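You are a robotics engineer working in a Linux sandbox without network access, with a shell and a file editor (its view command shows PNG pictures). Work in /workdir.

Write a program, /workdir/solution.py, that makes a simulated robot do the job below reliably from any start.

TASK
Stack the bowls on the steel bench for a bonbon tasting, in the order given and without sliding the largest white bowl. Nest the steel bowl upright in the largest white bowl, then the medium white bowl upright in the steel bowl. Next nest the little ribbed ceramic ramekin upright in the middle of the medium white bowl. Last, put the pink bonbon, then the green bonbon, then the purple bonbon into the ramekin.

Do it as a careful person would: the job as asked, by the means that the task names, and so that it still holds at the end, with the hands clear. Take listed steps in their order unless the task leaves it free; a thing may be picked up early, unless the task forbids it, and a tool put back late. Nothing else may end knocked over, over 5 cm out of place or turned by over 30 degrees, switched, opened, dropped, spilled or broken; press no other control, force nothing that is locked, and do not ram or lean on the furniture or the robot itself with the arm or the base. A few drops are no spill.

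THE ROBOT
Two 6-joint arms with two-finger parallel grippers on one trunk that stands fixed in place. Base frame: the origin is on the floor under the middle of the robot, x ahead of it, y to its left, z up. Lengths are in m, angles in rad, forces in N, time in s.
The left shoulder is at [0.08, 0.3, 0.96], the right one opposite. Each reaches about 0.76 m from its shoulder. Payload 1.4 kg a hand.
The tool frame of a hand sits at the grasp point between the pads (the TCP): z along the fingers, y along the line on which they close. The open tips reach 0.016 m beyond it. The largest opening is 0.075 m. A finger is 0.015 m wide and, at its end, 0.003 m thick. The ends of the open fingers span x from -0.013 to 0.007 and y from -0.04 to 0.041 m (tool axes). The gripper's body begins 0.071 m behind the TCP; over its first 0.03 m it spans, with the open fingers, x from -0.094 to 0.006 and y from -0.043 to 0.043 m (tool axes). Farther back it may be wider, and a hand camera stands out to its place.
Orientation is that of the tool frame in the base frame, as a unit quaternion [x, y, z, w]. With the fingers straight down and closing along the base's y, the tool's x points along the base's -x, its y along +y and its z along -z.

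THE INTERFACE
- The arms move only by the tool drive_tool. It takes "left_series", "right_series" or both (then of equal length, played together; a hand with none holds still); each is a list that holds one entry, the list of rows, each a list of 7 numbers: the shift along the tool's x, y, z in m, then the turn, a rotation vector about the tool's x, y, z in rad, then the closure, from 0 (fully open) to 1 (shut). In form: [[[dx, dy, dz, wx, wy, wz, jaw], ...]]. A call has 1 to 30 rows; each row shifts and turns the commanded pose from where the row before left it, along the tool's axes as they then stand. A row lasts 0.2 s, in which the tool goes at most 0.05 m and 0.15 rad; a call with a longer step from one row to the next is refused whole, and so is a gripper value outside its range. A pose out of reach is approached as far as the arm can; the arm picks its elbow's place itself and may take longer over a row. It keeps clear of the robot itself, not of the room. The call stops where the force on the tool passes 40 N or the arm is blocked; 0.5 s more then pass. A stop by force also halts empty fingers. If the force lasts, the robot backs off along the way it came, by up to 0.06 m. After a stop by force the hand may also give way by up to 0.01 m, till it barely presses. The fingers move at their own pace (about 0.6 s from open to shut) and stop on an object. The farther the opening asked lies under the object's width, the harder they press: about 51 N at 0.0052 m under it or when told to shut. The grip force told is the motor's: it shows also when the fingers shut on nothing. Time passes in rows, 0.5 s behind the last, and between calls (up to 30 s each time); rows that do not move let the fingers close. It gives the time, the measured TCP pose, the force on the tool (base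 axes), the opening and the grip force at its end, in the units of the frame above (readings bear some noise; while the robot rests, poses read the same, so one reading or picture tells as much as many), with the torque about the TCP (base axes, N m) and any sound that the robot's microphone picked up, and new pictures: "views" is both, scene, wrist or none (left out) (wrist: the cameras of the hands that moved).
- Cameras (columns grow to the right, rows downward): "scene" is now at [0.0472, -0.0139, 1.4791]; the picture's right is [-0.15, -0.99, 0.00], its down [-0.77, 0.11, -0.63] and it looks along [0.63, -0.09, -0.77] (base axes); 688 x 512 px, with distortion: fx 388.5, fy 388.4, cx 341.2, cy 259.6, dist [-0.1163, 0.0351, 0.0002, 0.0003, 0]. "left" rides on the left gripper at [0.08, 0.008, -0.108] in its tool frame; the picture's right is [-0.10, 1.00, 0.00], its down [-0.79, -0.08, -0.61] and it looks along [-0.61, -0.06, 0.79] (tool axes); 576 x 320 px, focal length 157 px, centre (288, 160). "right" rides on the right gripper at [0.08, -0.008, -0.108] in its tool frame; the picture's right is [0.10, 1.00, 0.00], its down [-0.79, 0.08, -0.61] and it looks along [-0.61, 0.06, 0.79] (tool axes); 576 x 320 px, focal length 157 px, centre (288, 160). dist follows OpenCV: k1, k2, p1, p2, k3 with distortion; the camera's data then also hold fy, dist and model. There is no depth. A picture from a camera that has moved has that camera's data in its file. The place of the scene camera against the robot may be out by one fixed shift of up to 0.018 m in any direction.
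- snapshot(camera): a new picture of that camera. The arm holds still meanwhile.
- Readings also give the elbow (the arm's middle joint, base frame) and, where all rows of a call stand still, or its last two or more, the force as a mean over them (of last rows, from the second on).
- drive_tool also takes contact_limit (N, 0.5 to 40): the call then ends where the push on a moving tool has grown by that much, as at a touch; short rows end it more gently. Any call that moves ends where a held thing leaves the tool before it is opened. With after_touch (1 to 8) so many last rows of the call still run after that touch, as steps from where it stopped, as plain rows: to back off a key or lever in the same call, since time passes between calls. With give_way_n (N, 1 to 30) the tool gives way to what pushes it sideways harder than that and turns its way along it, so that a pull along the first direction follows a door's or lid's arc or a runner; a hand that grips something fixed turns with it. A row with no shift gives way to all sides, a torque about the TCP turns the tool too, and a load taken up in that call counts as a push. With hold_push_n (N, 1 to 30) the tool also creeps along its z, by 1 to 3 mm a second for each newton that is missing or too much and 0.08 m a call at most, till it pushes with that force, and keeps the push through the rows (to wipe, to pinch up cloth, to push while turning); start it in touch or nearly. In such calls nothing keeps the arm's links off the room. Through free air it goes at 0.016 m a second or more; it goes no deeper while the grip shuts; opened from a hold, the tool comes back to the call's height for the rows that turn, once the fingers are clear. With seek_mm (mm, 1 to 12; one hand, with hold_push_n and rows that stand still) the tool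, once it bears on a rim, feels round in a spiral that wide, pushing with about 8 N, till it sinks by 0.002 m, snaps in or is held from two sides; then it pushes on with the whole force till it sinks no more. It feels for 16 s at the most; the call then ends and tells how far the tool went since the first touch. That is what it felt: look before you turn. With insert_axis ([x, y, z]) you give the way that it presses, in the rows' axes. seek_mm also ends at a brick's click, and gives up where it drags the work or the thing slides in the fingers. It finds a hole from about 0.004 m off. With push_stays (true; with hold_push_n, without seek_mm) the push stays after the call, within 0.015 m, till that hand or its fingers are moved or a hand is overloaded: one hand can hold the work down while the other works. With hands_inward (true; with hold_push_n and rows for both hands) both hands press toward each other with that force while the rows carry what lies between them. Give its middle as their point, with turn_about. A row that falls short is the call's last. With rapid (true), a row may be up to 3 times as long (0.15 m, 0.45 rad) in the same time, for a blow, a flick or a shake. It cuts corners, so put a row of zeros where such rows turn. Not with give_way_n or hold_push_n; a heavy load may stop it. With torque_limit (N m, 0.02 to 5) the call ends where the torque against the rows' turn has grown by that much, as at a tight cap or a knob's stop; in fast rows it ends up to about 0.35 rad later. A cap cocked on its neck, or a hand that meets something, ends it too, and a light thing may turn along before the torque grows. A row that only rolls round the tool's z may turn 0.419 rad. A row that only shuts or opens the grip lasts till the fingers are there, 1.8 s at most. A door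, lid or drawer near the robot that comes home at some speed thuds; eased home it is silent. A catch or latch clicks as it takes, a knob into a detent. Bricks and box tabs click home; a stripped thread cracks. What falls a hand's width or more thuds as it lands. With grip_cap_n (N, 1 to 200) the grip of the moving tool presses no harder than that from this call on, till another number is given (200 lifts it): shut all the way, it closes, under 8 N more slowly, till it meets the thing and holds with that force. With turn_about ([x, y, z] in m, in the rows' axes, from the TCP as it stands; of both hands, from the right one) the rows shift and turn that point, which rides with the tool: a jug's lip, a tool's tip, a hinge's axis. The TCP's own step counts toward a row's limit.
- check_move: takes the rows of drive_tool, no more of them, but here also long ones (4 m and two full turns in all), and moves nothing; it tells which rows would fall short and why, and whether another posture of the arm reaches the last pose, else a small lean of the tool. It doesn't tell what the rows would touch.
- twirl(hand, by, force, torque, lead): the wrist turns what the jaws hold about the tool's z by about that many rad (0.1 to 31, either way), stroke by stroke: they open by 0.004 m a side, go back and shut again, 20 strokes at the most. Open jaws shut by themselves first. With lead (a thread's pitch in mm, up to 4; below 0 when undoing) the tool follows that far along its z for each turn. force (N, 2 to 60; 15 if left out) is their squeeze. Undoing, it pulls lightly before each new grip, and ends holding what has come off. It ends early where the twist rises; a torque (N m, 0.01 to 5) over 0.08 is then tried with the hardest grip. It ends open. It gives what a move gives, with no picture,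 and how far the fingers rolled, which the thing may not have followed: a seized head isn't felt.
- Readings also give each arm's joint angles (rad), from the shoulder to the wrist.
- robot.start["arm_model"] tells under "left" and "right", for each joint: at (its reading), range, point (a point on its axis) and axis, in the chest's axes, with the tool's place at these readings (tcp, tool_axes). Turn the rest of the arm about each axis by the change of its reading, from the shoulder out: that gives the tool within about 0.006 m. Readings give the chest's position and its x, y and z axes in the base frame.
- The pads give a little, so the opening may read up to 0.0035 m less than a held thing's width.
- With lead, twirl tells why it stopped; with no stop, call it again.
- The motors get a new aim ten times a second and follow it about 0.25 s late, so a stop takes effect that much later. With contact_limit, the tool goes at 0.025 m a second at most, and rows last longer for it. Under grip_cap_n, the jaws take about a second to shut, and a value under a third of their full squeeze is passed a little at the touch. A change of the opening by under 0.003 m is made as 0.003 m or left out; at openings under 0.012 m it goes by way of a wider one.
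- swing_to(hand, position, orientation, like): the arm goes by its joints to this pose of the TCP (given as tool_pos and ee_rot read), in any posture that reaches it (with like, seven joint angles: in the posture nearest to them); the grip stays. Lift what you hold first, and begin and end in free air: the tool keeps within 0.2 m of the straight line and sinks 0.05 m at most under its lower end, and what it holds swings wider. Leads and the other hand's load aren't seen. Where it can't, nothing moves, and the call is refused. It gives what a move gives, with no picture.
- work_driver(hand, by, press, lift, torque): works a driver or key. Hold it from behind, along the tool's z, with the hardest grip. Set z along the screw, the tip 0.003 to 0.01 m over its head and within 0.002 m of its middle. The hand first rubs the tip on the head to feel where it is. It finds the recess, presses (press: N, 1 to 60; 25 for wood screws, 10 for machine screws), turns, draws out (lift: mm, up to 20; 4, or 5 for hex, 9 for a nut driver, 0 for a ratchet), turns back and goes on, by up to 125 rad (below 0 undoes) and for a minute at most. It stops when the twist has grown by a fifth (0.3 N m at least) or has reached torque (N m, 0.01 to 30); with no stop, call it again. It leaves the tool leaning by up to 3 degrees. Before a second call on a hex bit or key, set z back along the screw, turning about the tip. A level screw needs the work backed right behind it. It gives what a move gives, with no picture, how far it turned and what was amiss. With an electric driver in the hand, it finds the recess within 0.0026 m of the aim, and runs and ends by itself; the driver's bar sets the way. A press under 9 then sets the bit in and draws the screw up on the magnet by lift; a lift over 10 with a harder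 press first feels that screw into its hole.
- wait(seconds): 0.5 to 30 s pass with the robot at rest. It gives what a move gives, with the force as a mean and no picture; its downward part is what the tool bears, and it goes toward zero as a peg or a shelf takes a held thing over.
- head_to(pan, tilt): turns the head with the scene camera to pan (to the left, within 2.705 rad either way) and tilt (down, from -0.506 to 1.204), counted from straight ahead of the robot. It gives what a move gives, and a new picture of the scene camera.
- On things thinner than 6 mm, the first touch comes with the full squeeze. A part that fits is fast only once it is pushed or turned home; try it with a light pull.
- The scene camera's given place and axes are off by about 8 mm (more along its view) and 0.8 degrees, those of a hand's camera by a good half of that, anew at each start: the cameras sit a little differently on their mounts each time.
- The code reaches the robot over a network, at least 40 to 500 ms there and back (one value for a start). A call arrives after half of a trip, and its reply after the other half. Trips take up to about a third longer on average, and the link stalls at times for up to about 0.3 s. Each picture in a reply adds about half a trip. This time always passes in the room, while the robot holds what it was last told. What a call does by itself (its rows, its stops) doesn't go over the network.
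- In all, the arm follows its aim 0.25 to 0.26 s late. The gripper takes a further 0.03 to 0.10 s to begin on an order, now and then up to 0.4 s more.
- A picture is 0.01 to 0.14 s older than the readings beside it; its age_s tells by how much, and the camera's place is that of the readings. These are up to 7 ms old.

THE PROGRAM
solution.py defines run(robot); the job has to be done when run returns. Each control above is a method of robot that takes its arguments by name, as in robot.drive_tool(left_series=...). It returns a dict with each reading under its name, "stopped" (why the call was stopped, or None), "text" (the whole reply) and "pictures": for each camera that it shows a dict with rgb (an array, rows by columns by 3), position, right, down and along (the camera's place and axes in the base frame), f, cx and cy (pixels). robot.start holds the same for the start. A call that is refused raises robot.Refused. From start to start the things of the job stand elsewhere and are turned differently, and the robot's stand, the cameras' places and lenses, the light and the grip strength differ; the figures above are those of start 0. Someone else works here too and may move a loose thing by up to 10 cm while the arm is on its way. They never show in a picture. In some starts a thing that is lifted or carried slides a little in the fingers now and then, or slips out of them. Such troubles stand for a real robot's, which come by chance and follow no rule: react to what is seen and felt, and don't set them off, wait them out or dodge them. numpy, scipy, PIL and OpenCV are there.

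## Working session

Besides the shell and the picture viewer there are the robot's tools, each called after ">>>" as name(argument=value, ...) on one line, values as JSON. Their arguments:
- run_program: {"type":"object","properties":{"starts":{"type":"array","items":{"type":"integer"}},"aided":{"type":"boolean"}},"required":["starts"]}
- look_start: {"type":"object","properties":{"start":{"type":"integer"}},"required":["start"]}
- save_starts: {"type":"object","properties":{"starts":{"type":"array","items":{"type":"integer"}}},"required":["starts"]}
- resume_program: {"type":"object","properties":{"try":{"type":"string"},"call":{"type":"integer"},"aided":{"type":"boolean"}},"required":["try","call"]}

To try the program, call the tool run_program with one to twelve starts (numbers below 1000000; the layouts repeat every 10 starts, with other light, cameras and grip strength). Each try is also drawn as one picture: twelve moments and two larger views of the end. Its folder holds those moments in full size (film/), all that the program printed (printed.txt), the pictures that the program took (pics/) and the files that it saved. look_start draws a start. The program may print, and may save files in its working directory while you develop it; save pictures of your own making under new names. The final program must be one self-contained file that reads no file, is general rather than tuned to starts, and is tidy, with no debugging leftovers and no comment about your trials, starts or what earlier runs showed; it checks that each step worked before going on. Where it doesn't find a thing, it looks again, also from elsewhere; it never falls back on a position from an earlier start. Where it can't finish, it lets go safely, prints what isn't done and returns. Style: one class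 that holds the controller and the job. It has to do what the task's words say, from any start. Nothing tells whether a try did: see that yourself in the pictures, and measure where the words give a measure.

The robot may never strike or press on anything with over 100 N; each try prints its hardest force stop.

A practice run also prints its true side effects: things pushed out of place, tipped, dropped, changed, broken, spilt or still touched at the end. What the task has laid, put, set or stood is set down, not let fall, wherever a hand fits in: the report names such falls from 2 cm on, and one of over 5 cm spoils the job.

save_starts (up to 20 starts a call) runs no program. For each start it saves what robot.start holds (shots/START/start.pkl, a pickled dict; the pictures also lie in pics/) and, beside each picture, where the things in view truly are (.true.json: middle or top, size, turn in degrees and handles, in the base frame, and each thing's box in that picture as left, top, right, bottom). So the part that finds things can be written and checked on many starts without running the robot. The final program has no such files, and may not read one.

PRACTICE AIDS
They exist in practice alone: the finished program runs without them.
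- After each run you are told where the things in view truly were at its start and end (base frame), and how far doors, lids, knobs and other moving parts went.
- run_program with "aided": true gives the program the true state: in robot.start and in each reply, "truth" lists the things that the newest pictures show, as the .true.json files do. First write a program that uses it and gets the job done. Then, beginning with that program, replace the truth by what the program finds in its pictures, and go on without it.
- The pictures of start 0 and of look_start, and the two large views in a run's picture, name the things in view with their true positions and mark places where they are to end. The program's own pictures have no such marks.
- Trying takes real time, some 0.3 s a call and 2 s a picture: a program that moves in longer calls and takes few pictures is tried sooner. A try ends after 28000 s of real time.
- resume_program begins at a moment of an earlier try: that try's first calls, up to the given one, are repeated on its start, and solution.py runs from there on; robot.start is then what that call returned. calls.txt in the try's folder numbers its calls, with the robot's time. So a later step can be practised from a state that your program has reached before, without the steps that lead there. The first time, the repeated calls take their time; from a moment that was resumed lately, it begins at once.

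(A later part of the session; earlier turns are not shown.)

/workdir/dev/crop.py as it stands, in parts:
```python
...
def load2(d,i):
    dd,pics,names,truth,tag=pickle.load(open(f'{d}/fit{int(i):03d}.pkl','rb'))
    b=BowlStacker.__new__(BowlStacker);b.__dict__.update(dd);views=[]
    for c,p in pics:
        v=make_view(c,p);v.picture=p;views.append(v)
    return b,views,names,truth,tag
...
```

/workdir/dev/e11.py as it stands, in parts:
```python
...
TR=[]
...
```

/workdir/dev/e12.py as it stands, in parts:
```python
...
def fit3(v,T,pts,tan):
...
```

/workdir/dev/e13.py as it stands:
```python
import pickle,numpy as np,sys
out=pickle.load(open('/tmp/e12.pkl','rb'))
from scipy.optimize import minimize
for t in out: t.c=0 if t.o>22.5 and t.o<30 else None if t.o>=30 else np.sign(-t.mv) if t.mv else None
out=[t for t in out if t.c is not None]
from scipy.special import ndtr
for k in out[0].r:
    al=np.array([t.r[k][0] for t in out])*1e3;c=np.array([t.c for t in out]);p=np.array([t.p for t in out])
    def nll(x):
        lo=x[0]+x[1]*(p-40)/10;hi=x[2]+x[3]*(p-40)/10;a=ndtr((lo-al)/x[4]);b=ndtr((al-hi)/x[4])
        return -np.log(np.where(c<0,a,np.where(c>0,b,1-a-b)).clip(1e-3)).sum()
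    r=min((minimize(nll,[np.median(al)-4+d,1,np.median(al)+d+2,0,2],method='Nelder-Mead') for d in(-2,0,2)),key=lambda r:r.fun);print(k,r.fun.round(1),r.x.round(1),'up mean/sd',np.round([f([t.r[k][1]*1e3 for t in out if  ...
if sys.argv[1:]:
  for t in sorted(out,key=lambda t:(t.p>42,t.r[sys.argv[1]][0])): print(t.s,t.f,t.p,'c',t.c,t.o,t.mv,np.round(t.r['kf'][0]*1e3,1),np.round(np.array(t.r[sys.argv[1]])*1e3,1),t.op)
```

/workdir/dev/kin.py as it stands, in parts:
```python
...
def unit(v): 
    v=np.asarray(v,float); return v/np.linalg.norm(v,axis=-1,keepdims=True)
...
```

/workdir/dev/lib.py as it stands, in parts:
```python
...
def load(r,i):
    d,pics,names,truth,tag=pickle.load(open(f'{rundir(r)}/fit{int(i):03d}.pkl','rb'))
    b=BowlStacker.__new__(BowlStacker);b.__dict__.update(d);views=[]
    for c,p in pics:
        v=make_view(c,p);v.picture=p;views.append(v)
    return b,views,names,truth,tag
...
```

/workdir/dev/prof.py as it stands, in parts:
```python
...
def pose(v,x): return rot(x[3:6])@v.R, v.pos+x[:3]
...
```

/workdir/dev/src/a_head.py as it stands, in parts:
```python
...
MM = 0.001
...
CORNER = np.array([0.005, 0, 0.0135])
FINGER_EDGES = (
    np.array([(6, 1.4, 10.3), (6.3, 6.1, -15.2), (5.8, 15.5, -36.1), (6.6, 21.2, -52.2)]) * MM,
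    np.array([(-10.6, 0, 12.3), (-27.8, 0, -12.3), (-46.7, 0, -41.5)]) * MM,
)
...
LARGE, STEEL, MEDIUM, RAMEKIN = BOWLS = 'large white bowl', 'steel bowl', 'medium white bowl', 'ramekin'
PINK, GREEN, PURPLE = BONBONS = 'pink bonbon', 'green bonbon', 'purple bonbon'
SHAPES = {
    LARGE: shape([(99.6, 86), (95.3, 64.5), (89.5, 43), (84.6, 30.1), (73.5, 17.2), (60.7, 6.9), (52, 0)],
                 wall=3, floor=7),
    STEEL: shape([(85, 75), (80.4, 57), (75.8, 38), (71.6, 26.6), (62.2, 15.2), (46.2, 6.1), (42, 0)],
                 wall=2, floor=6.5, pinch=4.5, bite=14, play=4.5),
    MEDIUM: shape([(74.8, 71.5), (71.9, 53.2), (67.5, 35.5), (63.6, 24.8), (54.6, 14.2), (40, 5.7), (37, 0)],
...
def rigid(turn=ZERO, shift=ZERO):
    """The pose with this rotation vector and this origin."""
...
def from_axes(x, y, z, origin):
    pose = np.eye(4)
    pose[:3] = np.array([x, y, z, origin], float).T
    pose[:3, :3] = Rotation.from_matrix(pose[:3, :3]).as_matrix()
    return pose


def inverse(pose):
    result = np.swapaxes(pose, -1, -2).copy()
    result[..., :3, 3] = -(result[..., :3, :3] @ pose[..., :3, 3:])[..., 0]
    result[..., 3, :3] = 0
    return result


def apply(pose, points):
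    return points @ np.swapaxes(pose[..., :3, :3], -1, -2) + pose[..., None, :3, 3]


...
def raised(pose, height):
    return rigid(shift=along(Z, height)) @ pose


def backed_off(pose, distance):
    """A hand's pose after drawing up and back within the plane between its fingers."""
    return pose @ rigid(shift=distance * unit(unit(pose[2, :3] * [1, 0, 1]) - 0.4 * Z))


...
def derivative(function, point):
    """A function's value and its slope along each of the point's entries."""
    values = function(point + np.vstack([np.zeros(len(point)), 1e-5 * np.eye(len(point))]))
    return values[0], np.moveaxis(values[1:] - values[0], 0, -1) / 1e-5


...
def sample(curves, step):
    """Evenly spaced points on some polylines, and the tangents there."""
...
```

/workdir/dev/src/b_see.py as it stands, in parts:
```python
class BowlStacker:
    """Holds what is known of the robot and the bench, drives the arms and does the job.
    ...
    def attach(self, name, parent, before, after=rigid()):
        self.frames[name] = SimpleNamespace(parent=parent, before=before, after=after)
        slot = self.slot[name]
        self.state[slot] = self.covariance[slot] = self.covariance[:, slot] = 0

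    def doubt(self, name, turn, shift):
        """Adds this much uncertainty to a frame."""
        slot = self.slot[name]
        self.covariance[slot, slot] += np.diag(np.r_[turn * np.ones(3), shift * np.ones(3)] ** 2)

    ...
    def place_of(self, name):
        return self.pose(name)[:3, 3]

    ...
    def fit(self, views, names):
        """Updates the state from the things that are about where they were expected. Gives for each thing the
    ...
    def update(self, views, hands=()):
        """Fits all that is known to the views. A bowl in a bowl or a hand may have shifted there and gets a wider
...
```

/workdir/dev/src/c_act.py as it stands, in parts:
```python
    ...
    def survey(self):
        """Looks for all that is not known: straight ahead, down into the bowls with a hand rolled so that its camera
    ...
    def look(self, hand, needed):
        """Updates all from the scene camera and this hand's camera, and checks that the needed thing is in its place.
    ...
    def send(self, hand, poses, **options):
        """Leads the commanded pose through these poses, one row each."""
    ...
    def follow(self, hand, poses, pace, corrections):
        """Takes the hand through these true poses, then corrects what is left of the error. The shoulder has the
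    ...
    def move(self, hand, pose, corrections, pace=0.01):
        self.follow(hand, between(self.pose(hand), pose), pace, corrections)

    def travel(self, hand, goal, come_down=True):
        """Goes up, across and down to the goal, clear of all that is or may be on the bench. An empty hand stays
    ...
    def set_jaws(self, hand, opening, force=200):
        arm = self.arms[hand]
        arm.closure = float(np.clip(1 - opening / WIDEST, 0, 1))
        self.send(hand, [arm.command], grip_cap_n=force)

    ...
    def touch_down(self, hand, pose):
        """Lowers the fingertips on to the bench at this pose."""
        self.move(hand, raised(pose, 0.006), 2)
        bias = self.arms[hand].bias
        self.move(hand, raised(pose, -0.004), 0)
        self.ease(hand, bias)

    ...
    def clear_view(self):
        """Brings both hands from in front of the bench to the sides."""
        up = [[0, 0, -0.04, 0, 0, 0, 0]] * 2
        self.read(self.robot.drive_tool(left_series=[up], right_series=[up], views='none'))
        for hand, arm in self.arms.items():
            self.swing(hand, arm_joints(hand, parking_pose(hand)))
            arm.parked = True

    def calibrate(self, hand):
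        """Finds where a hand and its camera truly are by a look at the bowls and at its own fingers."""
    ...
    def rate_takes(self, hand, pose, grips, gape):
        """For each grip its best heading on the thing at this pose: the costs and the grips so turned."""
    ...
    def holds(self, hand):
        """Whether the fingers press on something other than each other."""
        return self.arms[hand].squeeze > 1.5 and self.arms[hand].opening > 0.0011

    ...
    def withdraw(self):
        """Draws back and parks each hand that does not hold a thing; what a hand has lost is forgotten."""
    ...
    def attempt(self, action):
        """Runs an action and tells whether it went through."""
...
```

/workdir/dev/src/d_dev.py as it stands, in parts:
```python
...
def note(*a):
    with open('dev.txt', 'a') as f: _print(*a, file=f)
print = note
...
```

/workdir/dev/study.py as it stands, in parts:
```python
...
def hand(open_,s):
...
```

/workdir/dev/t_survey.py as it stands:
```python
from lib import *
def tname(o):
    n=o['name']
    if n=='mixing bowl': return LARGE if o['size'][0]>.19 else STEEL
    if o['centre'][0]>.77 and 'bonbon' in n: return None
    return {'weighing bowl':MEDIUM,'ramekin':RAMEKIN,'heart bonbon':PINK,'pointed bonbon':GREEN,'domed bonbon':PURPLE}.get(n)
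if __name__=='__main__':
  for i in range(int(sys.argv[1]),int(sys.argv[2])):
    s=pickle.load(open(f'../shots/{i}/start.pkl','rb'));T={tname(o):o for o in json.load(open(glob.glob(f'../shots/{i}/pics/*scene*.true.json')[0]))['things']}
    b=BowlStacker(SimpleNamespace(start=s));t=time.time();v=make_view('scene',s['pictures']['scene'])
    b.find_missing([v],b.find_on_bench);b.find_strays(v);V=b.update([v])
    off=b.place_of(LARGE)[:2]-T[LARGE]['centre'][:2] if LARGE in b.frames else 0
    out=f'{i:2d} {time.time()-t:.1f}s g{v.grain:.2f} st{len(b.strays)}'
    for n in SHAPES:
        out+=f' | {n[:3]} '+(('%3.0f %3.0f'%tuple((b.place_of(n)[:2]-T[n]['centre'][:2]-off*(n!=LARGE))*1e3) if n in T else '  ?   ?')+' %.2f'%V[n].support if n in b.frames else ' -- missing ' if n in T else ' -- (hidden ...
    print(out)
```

```bash
cd /workdir/dev; cat > e14.py <<'E'
from e12 import *
def reference(d,f):
    b,views,names,truth,tag=load2(d,f);v=views[-1];h=v.camera.split()[0]
    b.update(views);C0=b.pose(v.camera);Th=inverse(C0)@b.pose(h);off=np.array(truth[LARGE]['centre'])-b.place_of(LARGE);off[2]=0
    est=apply(b.pose(h),CORNER[None])[0]-b.place_of(tag)
    b.state[:]=0;b.covariance[:]=0
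    b.attach(v.camera,None,rigid(shift=off)@C0);b.doubt(v.camera,0.02,0.008)
    ns=[n for n in SHAPES if n in truth and n in b.frames and (n in BOWLS or b.frames[n].parent is None)]
    for n in ns:
        b.attach(n,None,rigid(shift=[*truth[n]['centre'][:2],truth[n]['foot_top_z'][0]]));b.doubt(n,0.0005,0.0004)
    b.robot_balls=lambda st,B=np.c_[apply(rigid(shift=off),np.zeros((1,3))),[0.001]]:B
    oc=b.contours;b.contours=lambda pairs,st:oc([p for p in pairs if p[1] not in BONBONS],st)
    r=b.fit([v],ns)
    e=[edge+Y*b.arms[h].opening/2 for edge in FINGER_EDGES];fp,ft=sample(e+[x*[1,-1,1] for x in e],0.0015)
    a,_=fit3(v,Th,fp,ft)
    g=lambda st:apply(b.pose(v.camera,st)@Th,CORNER[None])[...,0,:]-b.pose(tag,st)[...,:3,3]
    val,sl=derivative(g,b.state);ah=unit((b.pose(v.camera)@Th)[:3,2]*[1,1,0]);S=sl@b.covariance@sl.T
    a=b.pose(v.camera)[:3,:3]@a
    return dict(kf=(est@ah,est[2]),ref=(val@ah,val[2],np.sqrt(ah@S@ah)),reff=((val+a)@ah,(val+a)[2],np.sqrt(ah@S@ah))),[n[:3] for n in r if r[n].cameras]
if __name__=='__main__':
  out=[]
  for t in [t for t in TR if t.name!='pin']:
    t.r,t.seen=reference(f'../runs/011_start{t.s}',t.f);t.op=0;out.append(t)
  pickle.dump(out,open('/tmp/e12.pkl','wb'))
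E
time python e14.py; python e13.py ref | pr -2 -t -w 150
```

```text
kf 36.3 [-5.7  1.7  1.8	 0.4  2.1] up mean/sd [3.  1.1]			   13 6 16.0 c 1.0 20.0 -3.0 5.2 [5.6 4.7 0.8] 0
ref 38.5 [-6.5	1.4  1.6  0.2  2.4] up mean/sd [3.5 1.4]		   17 22 32.0 c 1.0 19.1 -3.0 5.0 [5.8 3.7 1.3] 0
reff 34.3 [-9.	 1.  -1.  -0.1	2.1] up mean/sd [4.5 1.5]		   18 45 16.0 c 1.0 19.2 -1.0 6.5 [6.  5.  1.8] 0
15 29 32.0 c 0 25.8 0.0 -7.7 [-8.8  7.3	 0.9] 0				   10 48 16.0 c 1.0 18.1 -4.0 5.9 [6.1 3.4 0.6] 0
12 45 16.0 c 0 25.9 -0.0 -8.9 [-8.6  1.2  0.7] 0			   12 21 19.0 c 1.0 19.3 -3.0 5.8 [6.1 2.7 0.6] 0
18 41 32.0 c 0 25.8 -1.0 -6.6 [-7.1  4.5  0.7] 0			   11 10 35.0 c 1.0 19.1 -1.0 5.8 [6.3 2.1 0.6] 0
13 18 16.0 c 0 23.8 0.0 -5.9 [-5.9  3.	 0.8] 0				   17 10 32.0 c 1.0 19.0 -3.0 4.2 [6.7 2.6 1.2] 0
18 33 25.0 c -1.0 19.8 9.0 -5.5 [-5.7  6.2  0.6] 0			   14 50 22.0 c 1.0 20.7 -2.0 4.4 [6.9 6.5 1. ] 0
11 22 38.0 c -1.0 19.0 15.0 -4.2 [-4.5	3.6  0.6] 0			   15 45 16.0 c 1.0 18.0 -4.0 5.8 [7.9 6.3 1.5] 0
16 28 32.0 c 0 25.1 1.0 -4.1 [-4.1  3.9	 0.9] 0				   16 19 16.0 c 1.0 18.7 -4.0 8.7 [9.3 6.4 0.7] 0
17 34 32.0 c 0 24.8 -0.0 -2.2 [-4.   3.7  1. ] 0			   13 14 32.0 c 1.0 19.2 -3.0 4.5 [ 9.8 13.3  2.1] 0
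11 26 37.0 c 0 24.1 1.0 -2.9 [-3.5  8.7	 0.6] 0				   15 25 48.0 c -1.0 18.7 13.0 -7.4 [-15.3   2.2   1. ] 0
13 37 32.0 c 0 24.3 5.0 -3.3 [-2.3  3.9	 0.8] 0				   18 37 48.0 c -1.0 20.1 7.0 -7.6 [-10.2   2.6	  0.8] 0
16 32 16.0 c 0 26.0 -0.0 -2.2 [-2.2  4.5  0.7] 0			   11 30 48.0 c -1.0 18.1 12.0 -7.7 [-9.4  2.2	0.6] 0
18 53 32.0 c 0 26.7 1.0 -3.5 [-2.1  2.	 1.4] 0				   12 25 48.0 c -1.0 18.7 9.0 -8.4 [-8.3  1.9  1. ] 0
16 6 16.0 c 0 26.2 2.0 -2.7 [-1.9  3.8	0.7] 0				   13 33 48.0 c -1.0 19.2 11.0 -4.3 [-8.   2.7	2.2] 0
17 14 25.0 c 1.0 19.4 -4.0 4.9 [-1.2  6.2  1.6] 0			   14 30 48.0 c -1.0 18.2 11.0 -6.4 [-7.6  4.4	1.1] 0
15 33 16.0 c 0 26.2 -3.0 -0.0 [-1.   5.3  0.8] 0			   14 26 43.0 c -1.0 18.9 15.0 -7.6 [-6.9  4.7	0.6] 0
15 21 16.0 c 1.0 19.0 -6.0 -1.1 [-0.8  4.5  0.7] 0			   10 40 48.0 c -1.0 18.4 11.0 -8.1 [-6.9  1.5	0.9] 0
13 49 32.0 c 0 26.2 -2.0 -2.9 [-0.8  2.2  1.1] 0			   18 49 48.0 c 0 26.7 -1.0 -2.9 [-5.6	0.8  1.4] 0
17 38 28.0 c 1.0 19.1 -8.0 -0.3 [-0.7  4.   0.6] 0			   11 18 48.0 c 0 25.9 -1.0 -3.4 [-5.5	4.2  0.7] 0
12 10 19.0 c 0 26.8 2.0 -2.3 [-0.5  2.	 0.7] 0				   15 37 48.0 c 0 26.2 -0.0 -4.2 [-4.4	3.9  0.8] 0
12 33 22.0 c 0 24.7 0.0 -0.3 [-0.5  3.7	 0.7] 0				   18 25 48.0 c 0 26.7 1.0 -3.7 [-4.3  3.4  0.8] 0
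15 6 32.0 c 0 26.5 0.0 -0.2 [-0.1  4.4	2.1] 0				   11 6 48.0 c -1.0 19.0 21.0 -3.6 [-4.2  2.9  0.8] 0
16 15 32.0 c 0 23.5 -2.0 0.7 [0.2 3.1 0.9] 0				   17 42 48.0 c 0 23.8 -2.0 -1.7 [-2.5	3.1  1. ] 0
13 41 19.0 c 0 25.0 -1.0 -0.7 [0.2 5.9 0.6] 0				   15 49 48.0 c 0 27.5 0.0 -3.4 [-2.1  3.9  1.6] 0
18 29 32.0 c 0 24.9 0.0 1.2 [0.4 3.  1. ] 0				   13 22 48.0 c 0 24.0 -3.0 1.7 [-0.5  3.2  2.3] 0
12 41 32.0 c 0 28.1 1.0 1.1 [0.9 4.9 0.9] 0				   12 49 48.0 c 0 24.5 -1.0 3.6 [-0.5  8.1  4.7] 0
17 50 31.0 c 1.0 21.5 -4.0 3.6 [1.3 3.5 0.8] 0				   10 18 48.0 c 0 26.7 -1.0 -0.5 [0.3 2.4 2.6] 0
11 34 41.0 c 0 25.6 -2.0 3.5 [1.9 1.9 0.6] 0				   12 37 48.0 c 0 24.5 -5.0 1.2 [0.6 1.7 0.9] 0
18 6 32.0 c 1.0 19.2 -6.0 1.2 [2.  3.8 0.7] 0				   14 22 47.0 c 1.0 17.0 -37.0 1.0 [1.4 3.8 0.7] 0
10 26 16.0 c 0 25.7 1.0 1.5 [2.	 6.  0.5] 0				   14 18 48.0 c 1.0 18.4 -5.0 1.4 [1.6 3.9 0.7] 0
15 41 32.0 c 1.0 18.7 -4.0 4.1 [2.2 7.3 0.8] 0				   14 10 50.0 c 1.0 20.7 -5.0 1.5 [1.8 5.3 0.7] 0
14 46 32.0 c 1.0 18.6 -8.0 4.6 [2.5 6.8 2.1] 0				   11 42 48.0 c 0 25.6 1.0 4.8 [1.8 2.1 0.6] 0
10 22 32.0 c 1.0 20.8 -4.0 0.3 [2.9 5.5 3.8] 0				   14 54 48.0 c 0 25.8 -1.0 1.5 [2.  4.7 1.4] 0
13 53 28.0 c 1.0 18.2 -8.0 0.8 [3.3 3.1 1.1] 0				   18 13 48.0 c 1.0 20.1 -7.0 2.8 [2.1 3.8 0.7] 0
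14 34 41.0 c 1.0 19.1 -6.0 5.0 [3.7 4.3 0.8] 0				   14 6 48.0 c 1.0 19.6 -7.0 2.2 [2.4 4.  0.7] 0
11 14 37.0 c 1.0 19.1 -2.0 4.6 [4.  2.1 0.6] 0				   11 38 43.0 c 1.0 18.8 -5.0 4.6 [2.9 1.9 0.6] 0
10 44 32.0 c 1.0 18.1 -6.0 4.2 [4.1 3.8 1.1] 0				   11 53 48.0 c 1.0 21.0 -3.0 4.6 [3.9 1.6 1.7] 0
18 21 28.0 c 0 23.1 -3.0 2.9 [4.2 2.  2.2] 0				   17 6 48.0 c 1.0 21.5 -1.0 4.3 [4.  3.6 0.9] 0
15 53 32.0 c 0 26.2 1.0 0.2 [4.6 1.3 5.2] 0				   14 42 48.0 c 1.0 18.2 -7.0 4.7 [4.1 5.4 1.1] 0
12 6 32.0 c 1.0 18.4 -6.0 4.1 [4.7 2.1 0.9] 0				   17 54 48.0 c 0 28.0 0.0 -0.1 [4.1 3.5 1. ] 0
17 26 28.0 c 1.0 21.7 -1.0 4.8 [4.7 4.2 0.7] 0				   14 14 46.0 c 1.0 19.1 -3.0 5.7 [6.3 3.8 0.7] 0
16 42 32.0 c 1.0 20.5 -2.0 4.9 [5.3 2.5 0.9] 0				   14 38 43.0 c 1.0 18.2 -4.0 6.3 [7.7 4.3 0.8] 0
16 46 16.0 c 1.0 19.6 -1.0 5.1 [5.5 3.6 0.7] 0				   13 45 48.0 c 1.0 22.2 -4.0 4.6 [7.9 3.6 1.6] 0
18 17 32.0 c 1.0 18.3 -5.0 5.3 [5.6 3.1 0.7] 0
real	0m51.234s
user	0m50.590s
sys	0m1.095s
```

```bash
cd /workdir/dev; cat > e15.py <<'E'
from t_survey import *
res=[]
for d in sorted(glob.glob('/workdir/runs/01[013]_start*')):
    if not os.path.exists(d+'/log.pkl'): continue
    L=pickle.load(open(d+'/log.pkl','rb'))
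    for i,(n,kw,r) in enumerate(L):
        if n=='drive_tool' and kw.get('grip_cap_n',200)<100:
            h='left' if 'left_series' in kw else 'right';p=np.array(r[h+'_tool_pos'])
            T=[(np.linalg.norm(o['centre']-p),tname(o),o) for j in range(i-1,max(i-8,0),-1) for o in L[j][2].get('truth',[]) if tname(o) in BONBONS]
            if not T: continue
            _,name,a=min(T,key=lambda t:round(t[0],2))
            j,b=next(((j,o) for j in range(i,min(len(L),i+8)) for o in L[j][2].get('truth',[]) if tname(o)==name),(0,None))
            if b is None or b['centre'][2]-a['centre'][2]<.005: continue
            r2=next(L[k][2] for k in range(j,0,-1) if h+'_opening' in L[k][2])
            R=Rotation.from_quat(r[h+'_ee_rot']).as_matrix();hd=np.degrees(np.arctan2(R[1,2],R[0,2]))
            res.append((name[:3],r2[h+'_opening']*1e3,r2[h+'_gripper_force'],(a['yaw']-hd)%360,(b['yaw']-hd)%360,b['tilt']))
for n in 'gre','pur','pin':
    print(n,'; '.join(f"{o:.1f}/{F:.0f} y{y0%(360 if n=='pin' else 60):.0f}{(y1-y0+180)%360-180:+.0f} t{t}" for m,o,F,y0,y1,t in sorted(res,key=lambda r:r[1]) if m==n))
E
python e15.py
```

```text
gre 
pur 
pin 
```

```bash
cd /workdir/dev; sed -i "s/np.linalg.norm(o\['centre'\]-p)/np.linalg.norm(np.array(o['centre'])-p)/" e15.py; python - <<'E'
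import pickle
L=pickle.load(open('/workdir/runs/013_start5/log.pkl','rb'))
print(L[207][1]); print(L[206][2]['truth'][:2]); print(L[207][2]['truth'])
E
python e15.py
```

```text
{'views': 'none', 'left_series': [[[0.0, 0.0, 0.0, 0.0, 0.0, 0.0, 0.7333333333333334]]], 'grip_cap_n': 6}
[{'name': 'mixing bowl', 'centre': [0.637, -0.11, 0.945], 'size': [0.17, 0.166, 0.076], 'yaw': -57.0, 'tilt': 0, 'foot_top_z': [0.907, 0.983]}, {'name': 'mixing bowl', 'centre': [0.637, -0.11, 0.943], 'size': [0.2, 0.195, 0.086], 'yaw': -1.0, 'tilt': 0, 'foot_top_z': [0.9, 0.986]}]
[{'name': 'mixing bowl', 'centre': [0.637, -0.11, 0.945], 'size': [0.17, 0.166, 0.076], 'yaw': -57.0, 'tilt': 0, 'foot_top_z': [0.907, 0.983]}, {'name': 'mixing bowl', 'centre': [0.637, -0.11, 0.943], 'size': [0.2, 0.195, 0.086], 'yaw': -1.0, 'tilt': 0, 'foot_top_z': [0.9, 0.986]}, {'name': 'weighing bowl', 'centre': [0.638, -0.11, 0.949], 'size': [0.15, 0.146, 0.071], 'yaw': -177.0, 'tilt': 0, 'foot_top_z': [0.914, 0.985]}, {'name': 'ramekin', 'centre': [0.638, -0.111, 0.944], 'size': [0.09, 0.088, 0.046], 'yaw': 63.0, 'tilt': 0, 'foot_top_z': [0.921, 0.967]}, {'name': 'heart bonbon', 'centre': [0.651, -0.092, 0.936], 'size': [0.032, 0.029, 0.015], 'yaw': 164.0, 'tilt': 0, 'foot_top_z': [0.929, 0.944]}, {'name': 'pointed bonbon', 'centre': [0.551, 0.312, 0.912], 'size': [0.031, 0.031, 0.024], 'yaw': 6.0, 'tilt': 1, 'foot_top_z': [0.9, 0.924]}, {'name': 'domed bonbon', 'centre': [0.533, 0.119, 0.909], 'size': [0.031, 0.031, 0.019], 'yaw': -101.0, 'tilt': 0, 'foot_top_z': [0.9, 0.919]}, {'name': 'round bonbon', 'centre': [0.6, 0.43, 0.91], 'size': [0.027, 0.027, 0.02], 'yaw': 0.0, 'tilt': 0, 'foot_top_z': [0.9, 0.92]}, {'name': 'domed bonbon', 'centre': [0.829, 0.335, 0.913], 'size': [0.031, 0.031, 0.019], 'yaw': -100.0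, 'tilt': 0, 'foot_top_z': [0.904, 0.923]}, {'name': 'domed bonbon', 'centre': [0.828, 0.397, 0.913], 'size': [0.031, 0.031, 0.019], 'yaw': -105.0, 'tilt': 0, 'foot_top_z': [0.904, 0.923]}, {'name': 'domed bonbon', 'centre': [0.826, 0.461, 0.913], 'size': [0.031, 0.031, 0.019], 'yaw': -92.0, 'tilt': 0, 'foot_top_z': [0.904, 0.923]}, {'name': 'open gift box', 'centre': [0.84, 0.18, 0.916], 'size': [0.125, 0.09, 0.032], 'yaw': -90.0, 'tilt': 0, 'foot_top_z': [0.9, 0.932]}, {'name': 'square bonbon', 'centre': [0.889, 0.336, 0.912], 'size': [0.026, 0.026, 0.016], 'yaw': -102.0, 'tilt': 0, 'foot_top_z': [0.904, 0.92]}, {'name': 'domed bonbon', 'centre': [0.829, 0.526, 0.913], 'size': [0.031, 0.031, 0.019], 'yaw': -84.0, 'tilt': 0, 'foot_top_z': [0.904, 0.923]}, {'name': 'square bonbon', 'centre': [0.889, 0.399, 0.912], 'size': [0.026, 0.026, 0.016], 'yaw': -89.0, 'tilt': 0, 'foot_top_z': [0.904, 0.92]}, {'name': 'bonbon tray', 'centre': [0.89, 0.43, 0.908], 'size': [0.26, 0.2, 0.016], 'yaw': -90.0, 'tilt': 0, 'foot_top_z': [0.9, 0.916]}]
gre 
pur 
pin 
```

```bash
cd /workdir/dev; sed -i "s/for j in range(i,min(len(L),i+8))/for j in range(i+1,min(len(L),i+4))/; s/^            if b is None or b/            j=i+2;b=next((o for o in L[min(j,len(L)-1)][2].get('truth',[]) if tname(o)==name),None)\n            if b is None or b/" e15.py; python e15.py
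```

```text
gre 20.4/5 y54-11 t3; 20.8/3 y43+8 t1; 20.9/7 y13-9 t1; 21.4/11 y36+7 t1; 21.8/5 y42-1 t0; 22.1/6 y24-8 t1; 22.2/7 y35+6 t0; 23.6/5 y27+0 t1; 23.7/5 y7-2 t2; 23.8/7 y10-4 t0; 24.4/6 y29+2 t0; 24.4/6 y30+0 t1; 24.5/6 y5+0 t1; 24.5/8 y52+0 t1; 25.0/6 y56+1 t0; 25.2/7 y41+1 t104; 25.2/7 y1+0 t1; 25.8/5 y30+6 t1; 25.9/7 y15+0 t0; 26.0/4 y6+2 t0; 26.0/6 y32+0 t1; 26.0/10 y32-5 t0; 26.2/4 y6+1 t1; 26.2/6 y45+1 t0; 26.2/7 y59+0 t0; 26.2/7 y10+1 t0; 26.4/4 y51+1 t0; 26.4/6 y9+1 t1; 26.5/5 y55+1 t1; 26.6/6 y29+1 t0; 26.7/5 y28-1 t1; 26.7/8 y30-1 t0; 27.0/3 y18-3 t2; 27.5/4 y53+1 t0; 27.8/3 y15+0 t1; 28.0/4 y25+0 t1
pur 17.0/4 y14+2 t1; 20.1/8 y45-17 t1; 21.6/11 y4-2 t1; 21.7/10 y47+0 t0; 22.5/7 y28-4 t0; 22.9/7 y53+9 t0; 23.1/4 y54-10 t0; 23.2/3 y12-1 t1; 23.5/6 y16+9 t0; 23.6/10 y46-1 t1; 24.1/7 y39-11 t1; 24.1/6 y42+1 t1; 24.2/5 y57+2 t1; 24.3/8 y20+14 t0; 24.7/6 y13-1 t0; 24.8/8 y38-6 t0; 24.9/6 y3+0 t1; 25.1/8 y23-11 t0; 25.4/5 y1+0 t0; 25.6/8 y21+0 t0; 25.7/5 y25-5 t1; 25.8/6 y16+1 t0; 25.8/6 y5+1 t3; 25.9/8 y14-1 t1; 26.0/7 y21+1 t1; 26.0/8 y27-1 t0; 26.2/7 y34+0 t1; 26.2/7 y13-1 t0; 26.2/6 y39+0 t0; 26.3/4 y36+5 t1; 26.4/7 y35+0 t1; 26.4/6 y56+0 t1; 26.5/5 y33+0 t0; 26.7/6 y6+1 t1; 26.7/3 y18-4 t1; 26.8/6 y10+0 t1; 27.4/6 y53+0 t0; 28.1/4 y41+0 t0
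pin 13.5/31 y206-2 t1; 15.6/30 y48+3 t1; 18.7/22 y140-1 t1; 22.5/16 y124+3 t0; 23.6/6 y191+0 t0; 23.9/17 y340+0 t0; 24.6/10 y136+1 t0; 25.7/10 y322+1 t1; 25.7/13 y213-1 t0; 26.0/7 y221+0 t0; 26.1/7 y127+2 t0; 26.4/6 y125+1 t0; 26.5/5 y301+1 t1; 26.6/3 y37+11 t1; 26.7/5 y127-1 t2; 26.7/4 y221+0 t0; 26.8/6 y294+1 t1; 26.9/8 y118+0 t0; 27.1/4 y127+0 t0; 27.2/5 y302+0 t2; 27.3/8 y119+2 t0; 27.6/6 y119+1 t1; 27.8/6 y343+0 t0; 28.1/5 y342-10 t1; 28.4/3 y194-4 t0
```

```bash
cd /workdir/dev; cat > src/x_exp.py <<'E'

class Exp(Dev):
    def update(s, views, hands=()): return BowlStacker.update(s, views, hands)
    def grip_at(s, hand, name, pitch):
        for p in np.radians(np.arange(pitch, 66, 3)):
            cos, sin = np.cos(p), np.sin(p)
            x, z = -sin * Z - cos * Y, -cos * Z + sin * Y
            g = from_axes(x, np.cross(z, x), z, 3 * MM * Z) @ rigid(shift=-CORNER)
            c, g = s.rate_takes(hand, s.pose(name), g[None], 0.046)
            if c[0] < 1.6 or np.isfinite(c[0]) and p > 0.8: return g[0], np.degrees(p)
        raise RuntimeError('no grip')
    def trial(s, hand, name, pitch, e, cap, to):
        arm = s.arms[hand]; s.tag = name
        g0, pitch = s.grip_at(hand, name, pitch)
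        ahead = unit(g0[:3, 2] * [1, 1, 0]); g = rigid(shift=e * MM * ahead) @ g0
        s.set_jaws(hand, 0.042, 9)
        s.travel(hand, backed_off(s.pose(name) @ g, 0.07)); s.look(hand, name)
        s.move(hand, backed_off(s.pose(name) @ g, 0.03), 1, 0.015); s.look(hand, name)
        s.touch_down(hand, s.pose(name) @ g); s.look(hand, name)
        def rel():
            c = apply(s.pose(hand), CORNER[None])[0] - s.place_of(name)
            return np.array([c @ ahead, c @ np.cross(Z, ahead), c[2]]) * 1e3
        def st(): return f" {arm.opening * 1e3:.1f}/{arm.squeeze:.1f}"
        r0 = rel(); t0 = s.robot.truth[name]
        s.set_jaws(hand, to * MM, cap); o = st()
        s.send(hand, [arm.command] * 5); o += st(); r1 = rel(); t1 = t2 = t3 = s.robot.truth[name]
        here = s.pose(hand); lost = 0
        try:
            if s.holds(hand) or arm.opening > .026:
                s.move(hand, raised(here, 0.018), 0); o += st(); t2 = t3 = s.robot.truth[name]
                if t2['centre'][2] > t0['centre'][2] + .004:
                    up = raised(here, 0.022); side = np.cross(Z, ahead); w = [rigid(shift=side * k) @ up for k in (.012, -.012, .012, -.012, 0)]
                    s.follow(hand, w, 0.025, 0); o += st(); t3 = s.robot.truth[name]
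        except RuntimeError: lost = 1
        mv = lambda t: (np.array(t['centre']) - t0['centre']) * 1e3
        note(f'TRIAL {name[:3]} {hand[0]} pitch {pitch:.0f} e {e} cap {cap} to {to} rel {r0[0]:.1f} {r0[1]:.1f} {r0[2]:.1f} d {r1[0]-r0[0]:.1f} {r1[1]-r0[1]:.1f} {r1[2]-r0[2]:.1f} mv {mv(t1) @ ahead:.0f} lift {mv(t2)[2]:.0f} {mv(t3)[2]:.0f} tilt {t0["tilt"]} {t3["tilt"]} lost {lost} o{o}')
        b = arm.bias.copy(); s.move(hand, here, 0); arm.bias = b
        s.set_jaws(hand, 0.042, cap)
        s.move(hand, backed_off(s.pose(hand), 0.05), 0, 0.02)
        s.doubt(name, 0, np.array([0.006, 0.006, 0]))
    def work(s):
        s.clear_view(); s.survey()
        T = s.robot.truth; k = [(.594,-.348),(.711,-.399),(.687,-.357),(.675,-.392),(.625,-.5),(.582,-.401),(.677,-.273),(.707,-.208),(.722,-.327),(.648,-.429)]
        k = int(np.argmin(np.linalg.norm(np.array(k) - T[STEEL]['centre'][:2], axis=1))); rnd = np.random.default_rng(k)
        s.calibrate('left')
        for i in range(16):
            name = PURPLE if i < 8 else GREEN
            try:
                if name not in s.frames: s.withdraw(); s.survey()
                if name not in s.frames or s.place_of(name)[0] < 0.505: continue
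                s.trial('left', name, [32, 46][rnd.integers(2)], [-7, -4, -1, 2][rnd.integers(4)], [2, 3.5, 6][(i + k) % 3], 23)
            except (RuntimeError, s.robot.Refused) as e:
                note('ERR', e); s.attempt(lambda: s.move('left', backed_off(s.pose('left'), 0.05), 0))
        s.withdraw()
Dev = Exp
E
cat src/a_head.py src/b_see.py src/c_act.py src/d_dev.py src/x_exp.py > ../solution.py; python -m py_compile ../solution.py; rm -rf ../__pycache__
```

```text
(no output)
```

>>> run_program(starts=[10,12,13,15,16,17,18,19], aided=true)

```text
start 10: the program ran to its end; ended at 374 s after 303 calls; force stops 0; side effects: none; picture: runs/014_start10/film.png
truly, at the start (base frame, m): mixing bowl middle [0.594, -0.348, 0.938], turned 139.0 degrees; mixing bowl middle [0.581, -0.038, 0.943], turned -171.0 degrees; weighing bowl middle [0.64, 0.16, 0.935], turned 0.0 degrees; ramekin middle [0.61, 0.351, 0.923], turned 132.0 degrees; heart bonbon middle [0.544, -0.197, 0.907], turned -180.0 degrees; pointed bonbon middle [0.531, 0.236, 0.912], turned -146.0 degrees; domed bonbon middle [0.517, 0.135, 0.909], turned -129.0 degrees; round bonbon middle [0.6, 0.48, 0.91], turned 0.0 degrees; domed bonbon middle [0.829, 0.385, 0.913], turned -100.0 degrees; open gift box middle [0.84, 0.23, 0.916], turned -90.0 degrees
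truly, at the end (base frame, m): mixing bowl middle [0.594, -0.348, 0.938], turned 139.0 degrees; mixing bowl middle [0.581, -0.038, 0.943], turned -171.0 degrees; weighing bowl middle [0.64, 0.16, 0.935], turned 0.0 degrees; ramekin middle [0.61, 0.351, 0.923], turned 132.0 degrees; heart bonbon middle [0.544, -0.197, 0.907], turned -180.0 degrees; pointed bonbon middle [0.546, 0.222, 0.912], turned -135.0 degrees; domed bonbon middle [0.518, 0.135, 0.909], turned -111.0 degrees; round bonbon middle [0.6, 0.48, 0.91], turned 0.0 degrees

start 12: the program ran to its end; ended at 416 s after 334 calls; force stops 0; side effects: none; picture: runs/014_start12/film.png
truly, at the start (base frame, m): mixing bowl middle [0.687, -0.357, 0.938], turned 92.0 degrees; mixing bowl middle [0.64, -0.06, 0.943], turned 0.0 degrees; weighing bowl middle [0.685, 0.137, 0.935], turned -83.0 degrees; ramekin middle [0.565, 0.283, 0.923], turned 87.0 degrees; heart bonbon middle [0.515, -0.287, 0.907], turned -93.0 degrees; pointed bonbon middle [0.516, 0.179, 0.912], turned 179.0 degrees; domed bonbon middle [0.527, 0.072, 0.909], turned 162.0 degrees; round bonbon middle [0.6, 0.48, 0.91], turned 0.0 degrees; domed bonbon middle [0.829, 0.385, 0.913], turned -100.0 degrees; open gift box middle [0.84, 0.23, 0.916], turned -90.0 degrees
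truly, at the end (base frame, m): mixing bowl middle [0.687, -0.357, 0.938], turned 92.0 degrees; mixing bowl middle [0.64, -0.06, 0.943], turned 0.0 degrees; weighing bowl middle [0.685, 0.137, 0.935], turned -83.0 degrees; ramekin middle [0.565, 0.283, 0.923], turned 87.0 degrees; heart bonbon middle [0.515, -0.287, 0.907], turned -93.0 degrees; pointed bonbon middle [0.516, 0.155, 0.912], turned -172.0 degrees; domed bonbon middle [0.53, 0.049, 0.909], turned 146.0 degrees; round bonbon middle [0.6, 0.48, 0.91], turned 0.0 degrees

start 13: the program ran to its end; ended at 362 s after 309 calls; force stops 0; side effects: bonbon pistachio broken; picture: runs/014_start13/film.png
truly, at the start (base frame, m): mixing bowl middle [0.675, -0.392, 0.938], turned 83.0 degrees; mixing bowl middle [0.584, -0.062, 0.943], turned 102.0 degrees; weighing bowl middle [0.64, 0.16, 0.935], turned 0.0 degrees; ramekin middle [0.587, 0.397, 0.923], turned -20.0 degrees; heart bonbon middle [0.601, -0.262, 0.907], turned 163.0 degrees; pointed bonbon middle [0.599, 0.286, 0.912], turned 10.0 degrees; domed bonbon middle [0.518, 0.139, 0.909], turned 81.0 degrees; round bonbon middle [0.6, 0.48, 0.91], turned 0.0 degrees; domed bonbon middle [0.829, 0.385, 0.913], turned -100.0 degrees
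truly, at the end (base frame, m): mixing bowl middle [0.675, -0.392, 0.938], turned 83.0 degrees; mixing bowl middle [0.584, -0.062, 0.943], turned 102.0 degrees; weighing bowl middle [0.643, 0.16, 0.935], turned 0.0 degrees; ramekin middle [0.587, 0.397, 0.923], turned -20.0 degrees; heart bonbon middle [0.601, -0.262, 0.907], turned 163.0 degrees; pointed bonbon middle [0.673, 0.298, 0.912], turned 15.0 degrees; domed bonbon middle [0.546, 0.129, 0.909], turned 82.0 degrees; round bonbon middle [0.6, 0.48, 0.91], turned 0.0 degrees

start 15: the program ran to its end; ended at 478 s after 330 calls; force stops 0; side effects: none; picture: runs/014_start15/film.png
truly, at the start (base frame, m): mixing bowl middle [0.582, -0.401, 0.938], turned -88.0 degrees; mixing bowl middle [0.64, -0.11, 0.943], turned 0.0 degrees; weighing bowl middle [0.67, 0.11, 0.935], turned -167.0 degrees; ramekin middle [0.678, 0.277, 0.923], turned 56.0 degrees; heart bonbon middle [0.531, -0.272, 0.907], turned 165.0 degrees; pointed bonbon middle [0.545, 0.321, 0.912], turned 10.0 degrees; domed bonbon middle [0.533, 0.119, 0.909], turned -101.0 degrees; round bonbon middle [0.6, 0.43, 0.91], turned 0.0 degrees; domed bonbon middle [0.829, 0.335, 0.913], turned -100.0 degrees; domed bonbon middle [0.828, 0.397, 0.913], turned -105.0 degrees
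truly, at the end (base frame, m): mixing bowl middle [0.582, -0.401, 0.938], turned -88.0 degrees; mixing bowl middle [0.64, -0.11, 0.943], turned 0.0 degrees; weighing bowl middle [0.67, 0.11, 0.935], turned -167.0 degrees; ramekin middle [0.678, 0.277, 0.923], turned 56.0 degrees; heart bonbon middle [0.531, -0.272, 0.907], turned 165.0 degrees; pointed bonbon middle [0.534, 0.323, 0.912], turned 6.0 degrees; domed bonbon middle [0.536, 0.117, 0.909], turned -108.0 degrees; round bonbon middle [0.6, 0.43, 0.91], turned 0.0 degrees

start 16: the program ran to its end; ended at 237 s after 163 calls; force stops 0; side effects: none; picture: runs/014_start16/film.png
truly, at the start (base frame, m): mixing bowl middle [0.677, -0.273, 0.938], turned -109.0 degrees; mixing bowl middle [0.64, -0.01, 0.943], turned 0.0 degrees; weighing bowl middle [0.67, 0.207, 0.935], turned 66.0 degrees; ramekin middle [0.61, 0.399, 0.923], turned 179.0 degrees; heart bonbon middle [0.633, -0.135, 0.907], turned 0.0 degrees; pointed bonbon middle [0.513, 0.17, 0.912], turned 179.0 degrees; domed bonbon middle [0.525, 0.124, 0.909], turned -177.0 degrees; round bonbon middle [0.6, 0.53, 0.91], turned 0.0 degrees; open gift box middle [0.84, 0.28, 0.916], turned -90.0 degrees
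truly, at the end (base frame, m): mixing bowl middle [0.677, -0.273, 0.938], turned -109.0 degrees; mixing bowl middle [0.64, -0.01, 0.943], turned 0.0 degrees; weighing bowl middle [0.67, 0.207, 0.935], turned 66.0 degrees; ramekin middle [0.61, 0.399, 0.923], turned 179.0 degrees; heart bonbon middle [0.633, -0.135, 0.907], turned 0.0 degrees; pointed bonbon middle [0.513, 0.17, 0.912], turned 179.0 degrees; domed bonbon middle [0.528, 0.121, 0.909], turned -179.0 degrees; round bonbon middle [0.6, 0.53, 0.91], turned 0.0 degrees

start 17: the program ran to its end; ended at 458 s after 314 calls; force stops 0; side effects: bonbon blackcurrant on the floor; picture: runs/014_start17/film.png
truly, at the start (base frame, m): mixing bowl middle [0.707, -0.208, 0.938], turned -89.0 degrees; mixing bowl middle [0.69, -0.01, 0.943], turned 0.0 degrees; weighing bowl middle [0.722, 0.205, 0.935], turned -177.0 degrees; ramekin middle [0.74, 0.437, 0.923], turned -65.0 degrees; heart bonbon middle [0.575, -0.195, 0.907], turned 100.0 degrees; pointed bonbon middle [0.588, 0.367, 0.912], turned 32.0 degrees; domed bonbon middle [0.565, 0.123, 0.909], turned -16.0 degrees; round bonbon middle [0.65, 0.53, 0.91], turned 0.0 degrees
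truly, at the end (base frame, m): mixing bowl middle [0.707, -0.208, 0.938], turned -89.0 degrees; mixing bowl middle [0.69, -0.01, 0.943], turned 0.0 degrees; weighing bowl middle [0.722, 0.205, 0.935], turned -177.0 degrees; ramekin middle [0.74, 0.437, 0.923], turned -65.0 degrees; heart bonbon middle [0.575, -0.195, 0.907], turned 100.0 degrees; pointed bonbon middle [0.586, 0.362, 0.912], turned 23.0 degrees; round bonbon middle [0.65, 0.53, 0.91], turned 0.0 degrees

start 18: the program ran to its end; ended at 444 s after 330 calls; force stops 0; side effects: none; picture: runs/014_start18/film.png
truly, at the start (base frame, m): mixing bowl middle [0.722, -0.327, 0.938], turned -11.0 degrees; mixing bowl middle [0.647, -0.088, 0.943], turned 173.0 degrees; weighing bowl middle [0.713, 0.152, 0.935], turned -87.0 degrees; ramekin middle [0.682, 0.343, 0.923], turned 148.0 degrees; heart bonbon middle [0.562, -0.251, 0.907], turned -98.0 degrees; pointed bonbon middle [0.568, 0.348, 0.912], turned -4.0 degrees; domed bonbon middle [0.598, 0.166, 0.909], turned -124.0 degrees; round bonbon middle [0.65, 0.48, 0.91], turned 0.0 degrees
truly, at the end (base frame, m): mixing bowl middle [0.722, -0.327, 0.938], turned -11.0 degrees; mixing bowl middle [0.647, -0.088, 0.943], turned 173.0 degrees; weighing bowl middle [0.713, 0.152, 0.935], turned -87.0 degrees; ramekin middle [0.682, 0.343, 0.923], turned 148.0 degrees; heart bonbon middle [0.562, -0.251, 0.907], turned -98.0 degrees; pointed bonbon middle [0.619, 0.252, 0.912], turned -13.0 degrees; domed bonbon middle [0.61, 0.154, 0.909], turned -141.0 degrees; round bonbon middle [0.65, 0.48, 0.91], turned 0.0 degrees

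start 19: the program ran to its end; ended at 209 s after 167 calls; force stops 0; side effects: none; picture: runs/014_start19/film.png
truly, at the start (base frame, m): mixing bowl middle [0.648, -0.429, 0.938], turned -72.0 degrees; mixing bowl middle [0.64, -0.11, 0.943], turned 0.0 degrees; weighing bowl middle [0.64, 0.11, 0.935], turned 0.0 degrees; ramekin middle [0.567, 0.324, 0.923], turned 75.0 degrees; heart bonbon middle [0.524, -0.238, 0.907], turned 177.0 degrees; pointed bonbon middle [0.634, 0.218, 0.912], turned -79.0 degrees; domed bonbon middle [0.517, 0.081, 0.909], turned -146.0 degrees; round bonbon middle [0.6, 0.43, 0.91], turned 0.0 degrees; domed bonbon middle [0.829, 0.335, 0.913], turned -100.0 degrees; domed bonbon middle [0.828, 0.397, 0.913], turned -105.0 degrees
truly, at the end (base frame, m): mixing bowl middle [0.648, -0.429, 0.938], turned -72.0 degrees; mixing bowl middle [0.64, -0.11, 0.943], turned 0.0 degrees; weighing bowl middle [0.641, 0.091, 0.935], turned -2.0 degrees; ramekin middle [0.567, 0.324, 0.923], turned 75.0 degrees; heart bonbon middle [0.524, -0.238, 0.907], turned 177.0 degrees; pointed bonbon middle [0.629, 0.211, 0.912], turned -77.0 degrees; domed bonbon middle [0.517, 0.081, 0.909], turned -146.0 degrees; round bonbon middle [0.6, 0.43, 0.91], turned 0.0 degrees
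```

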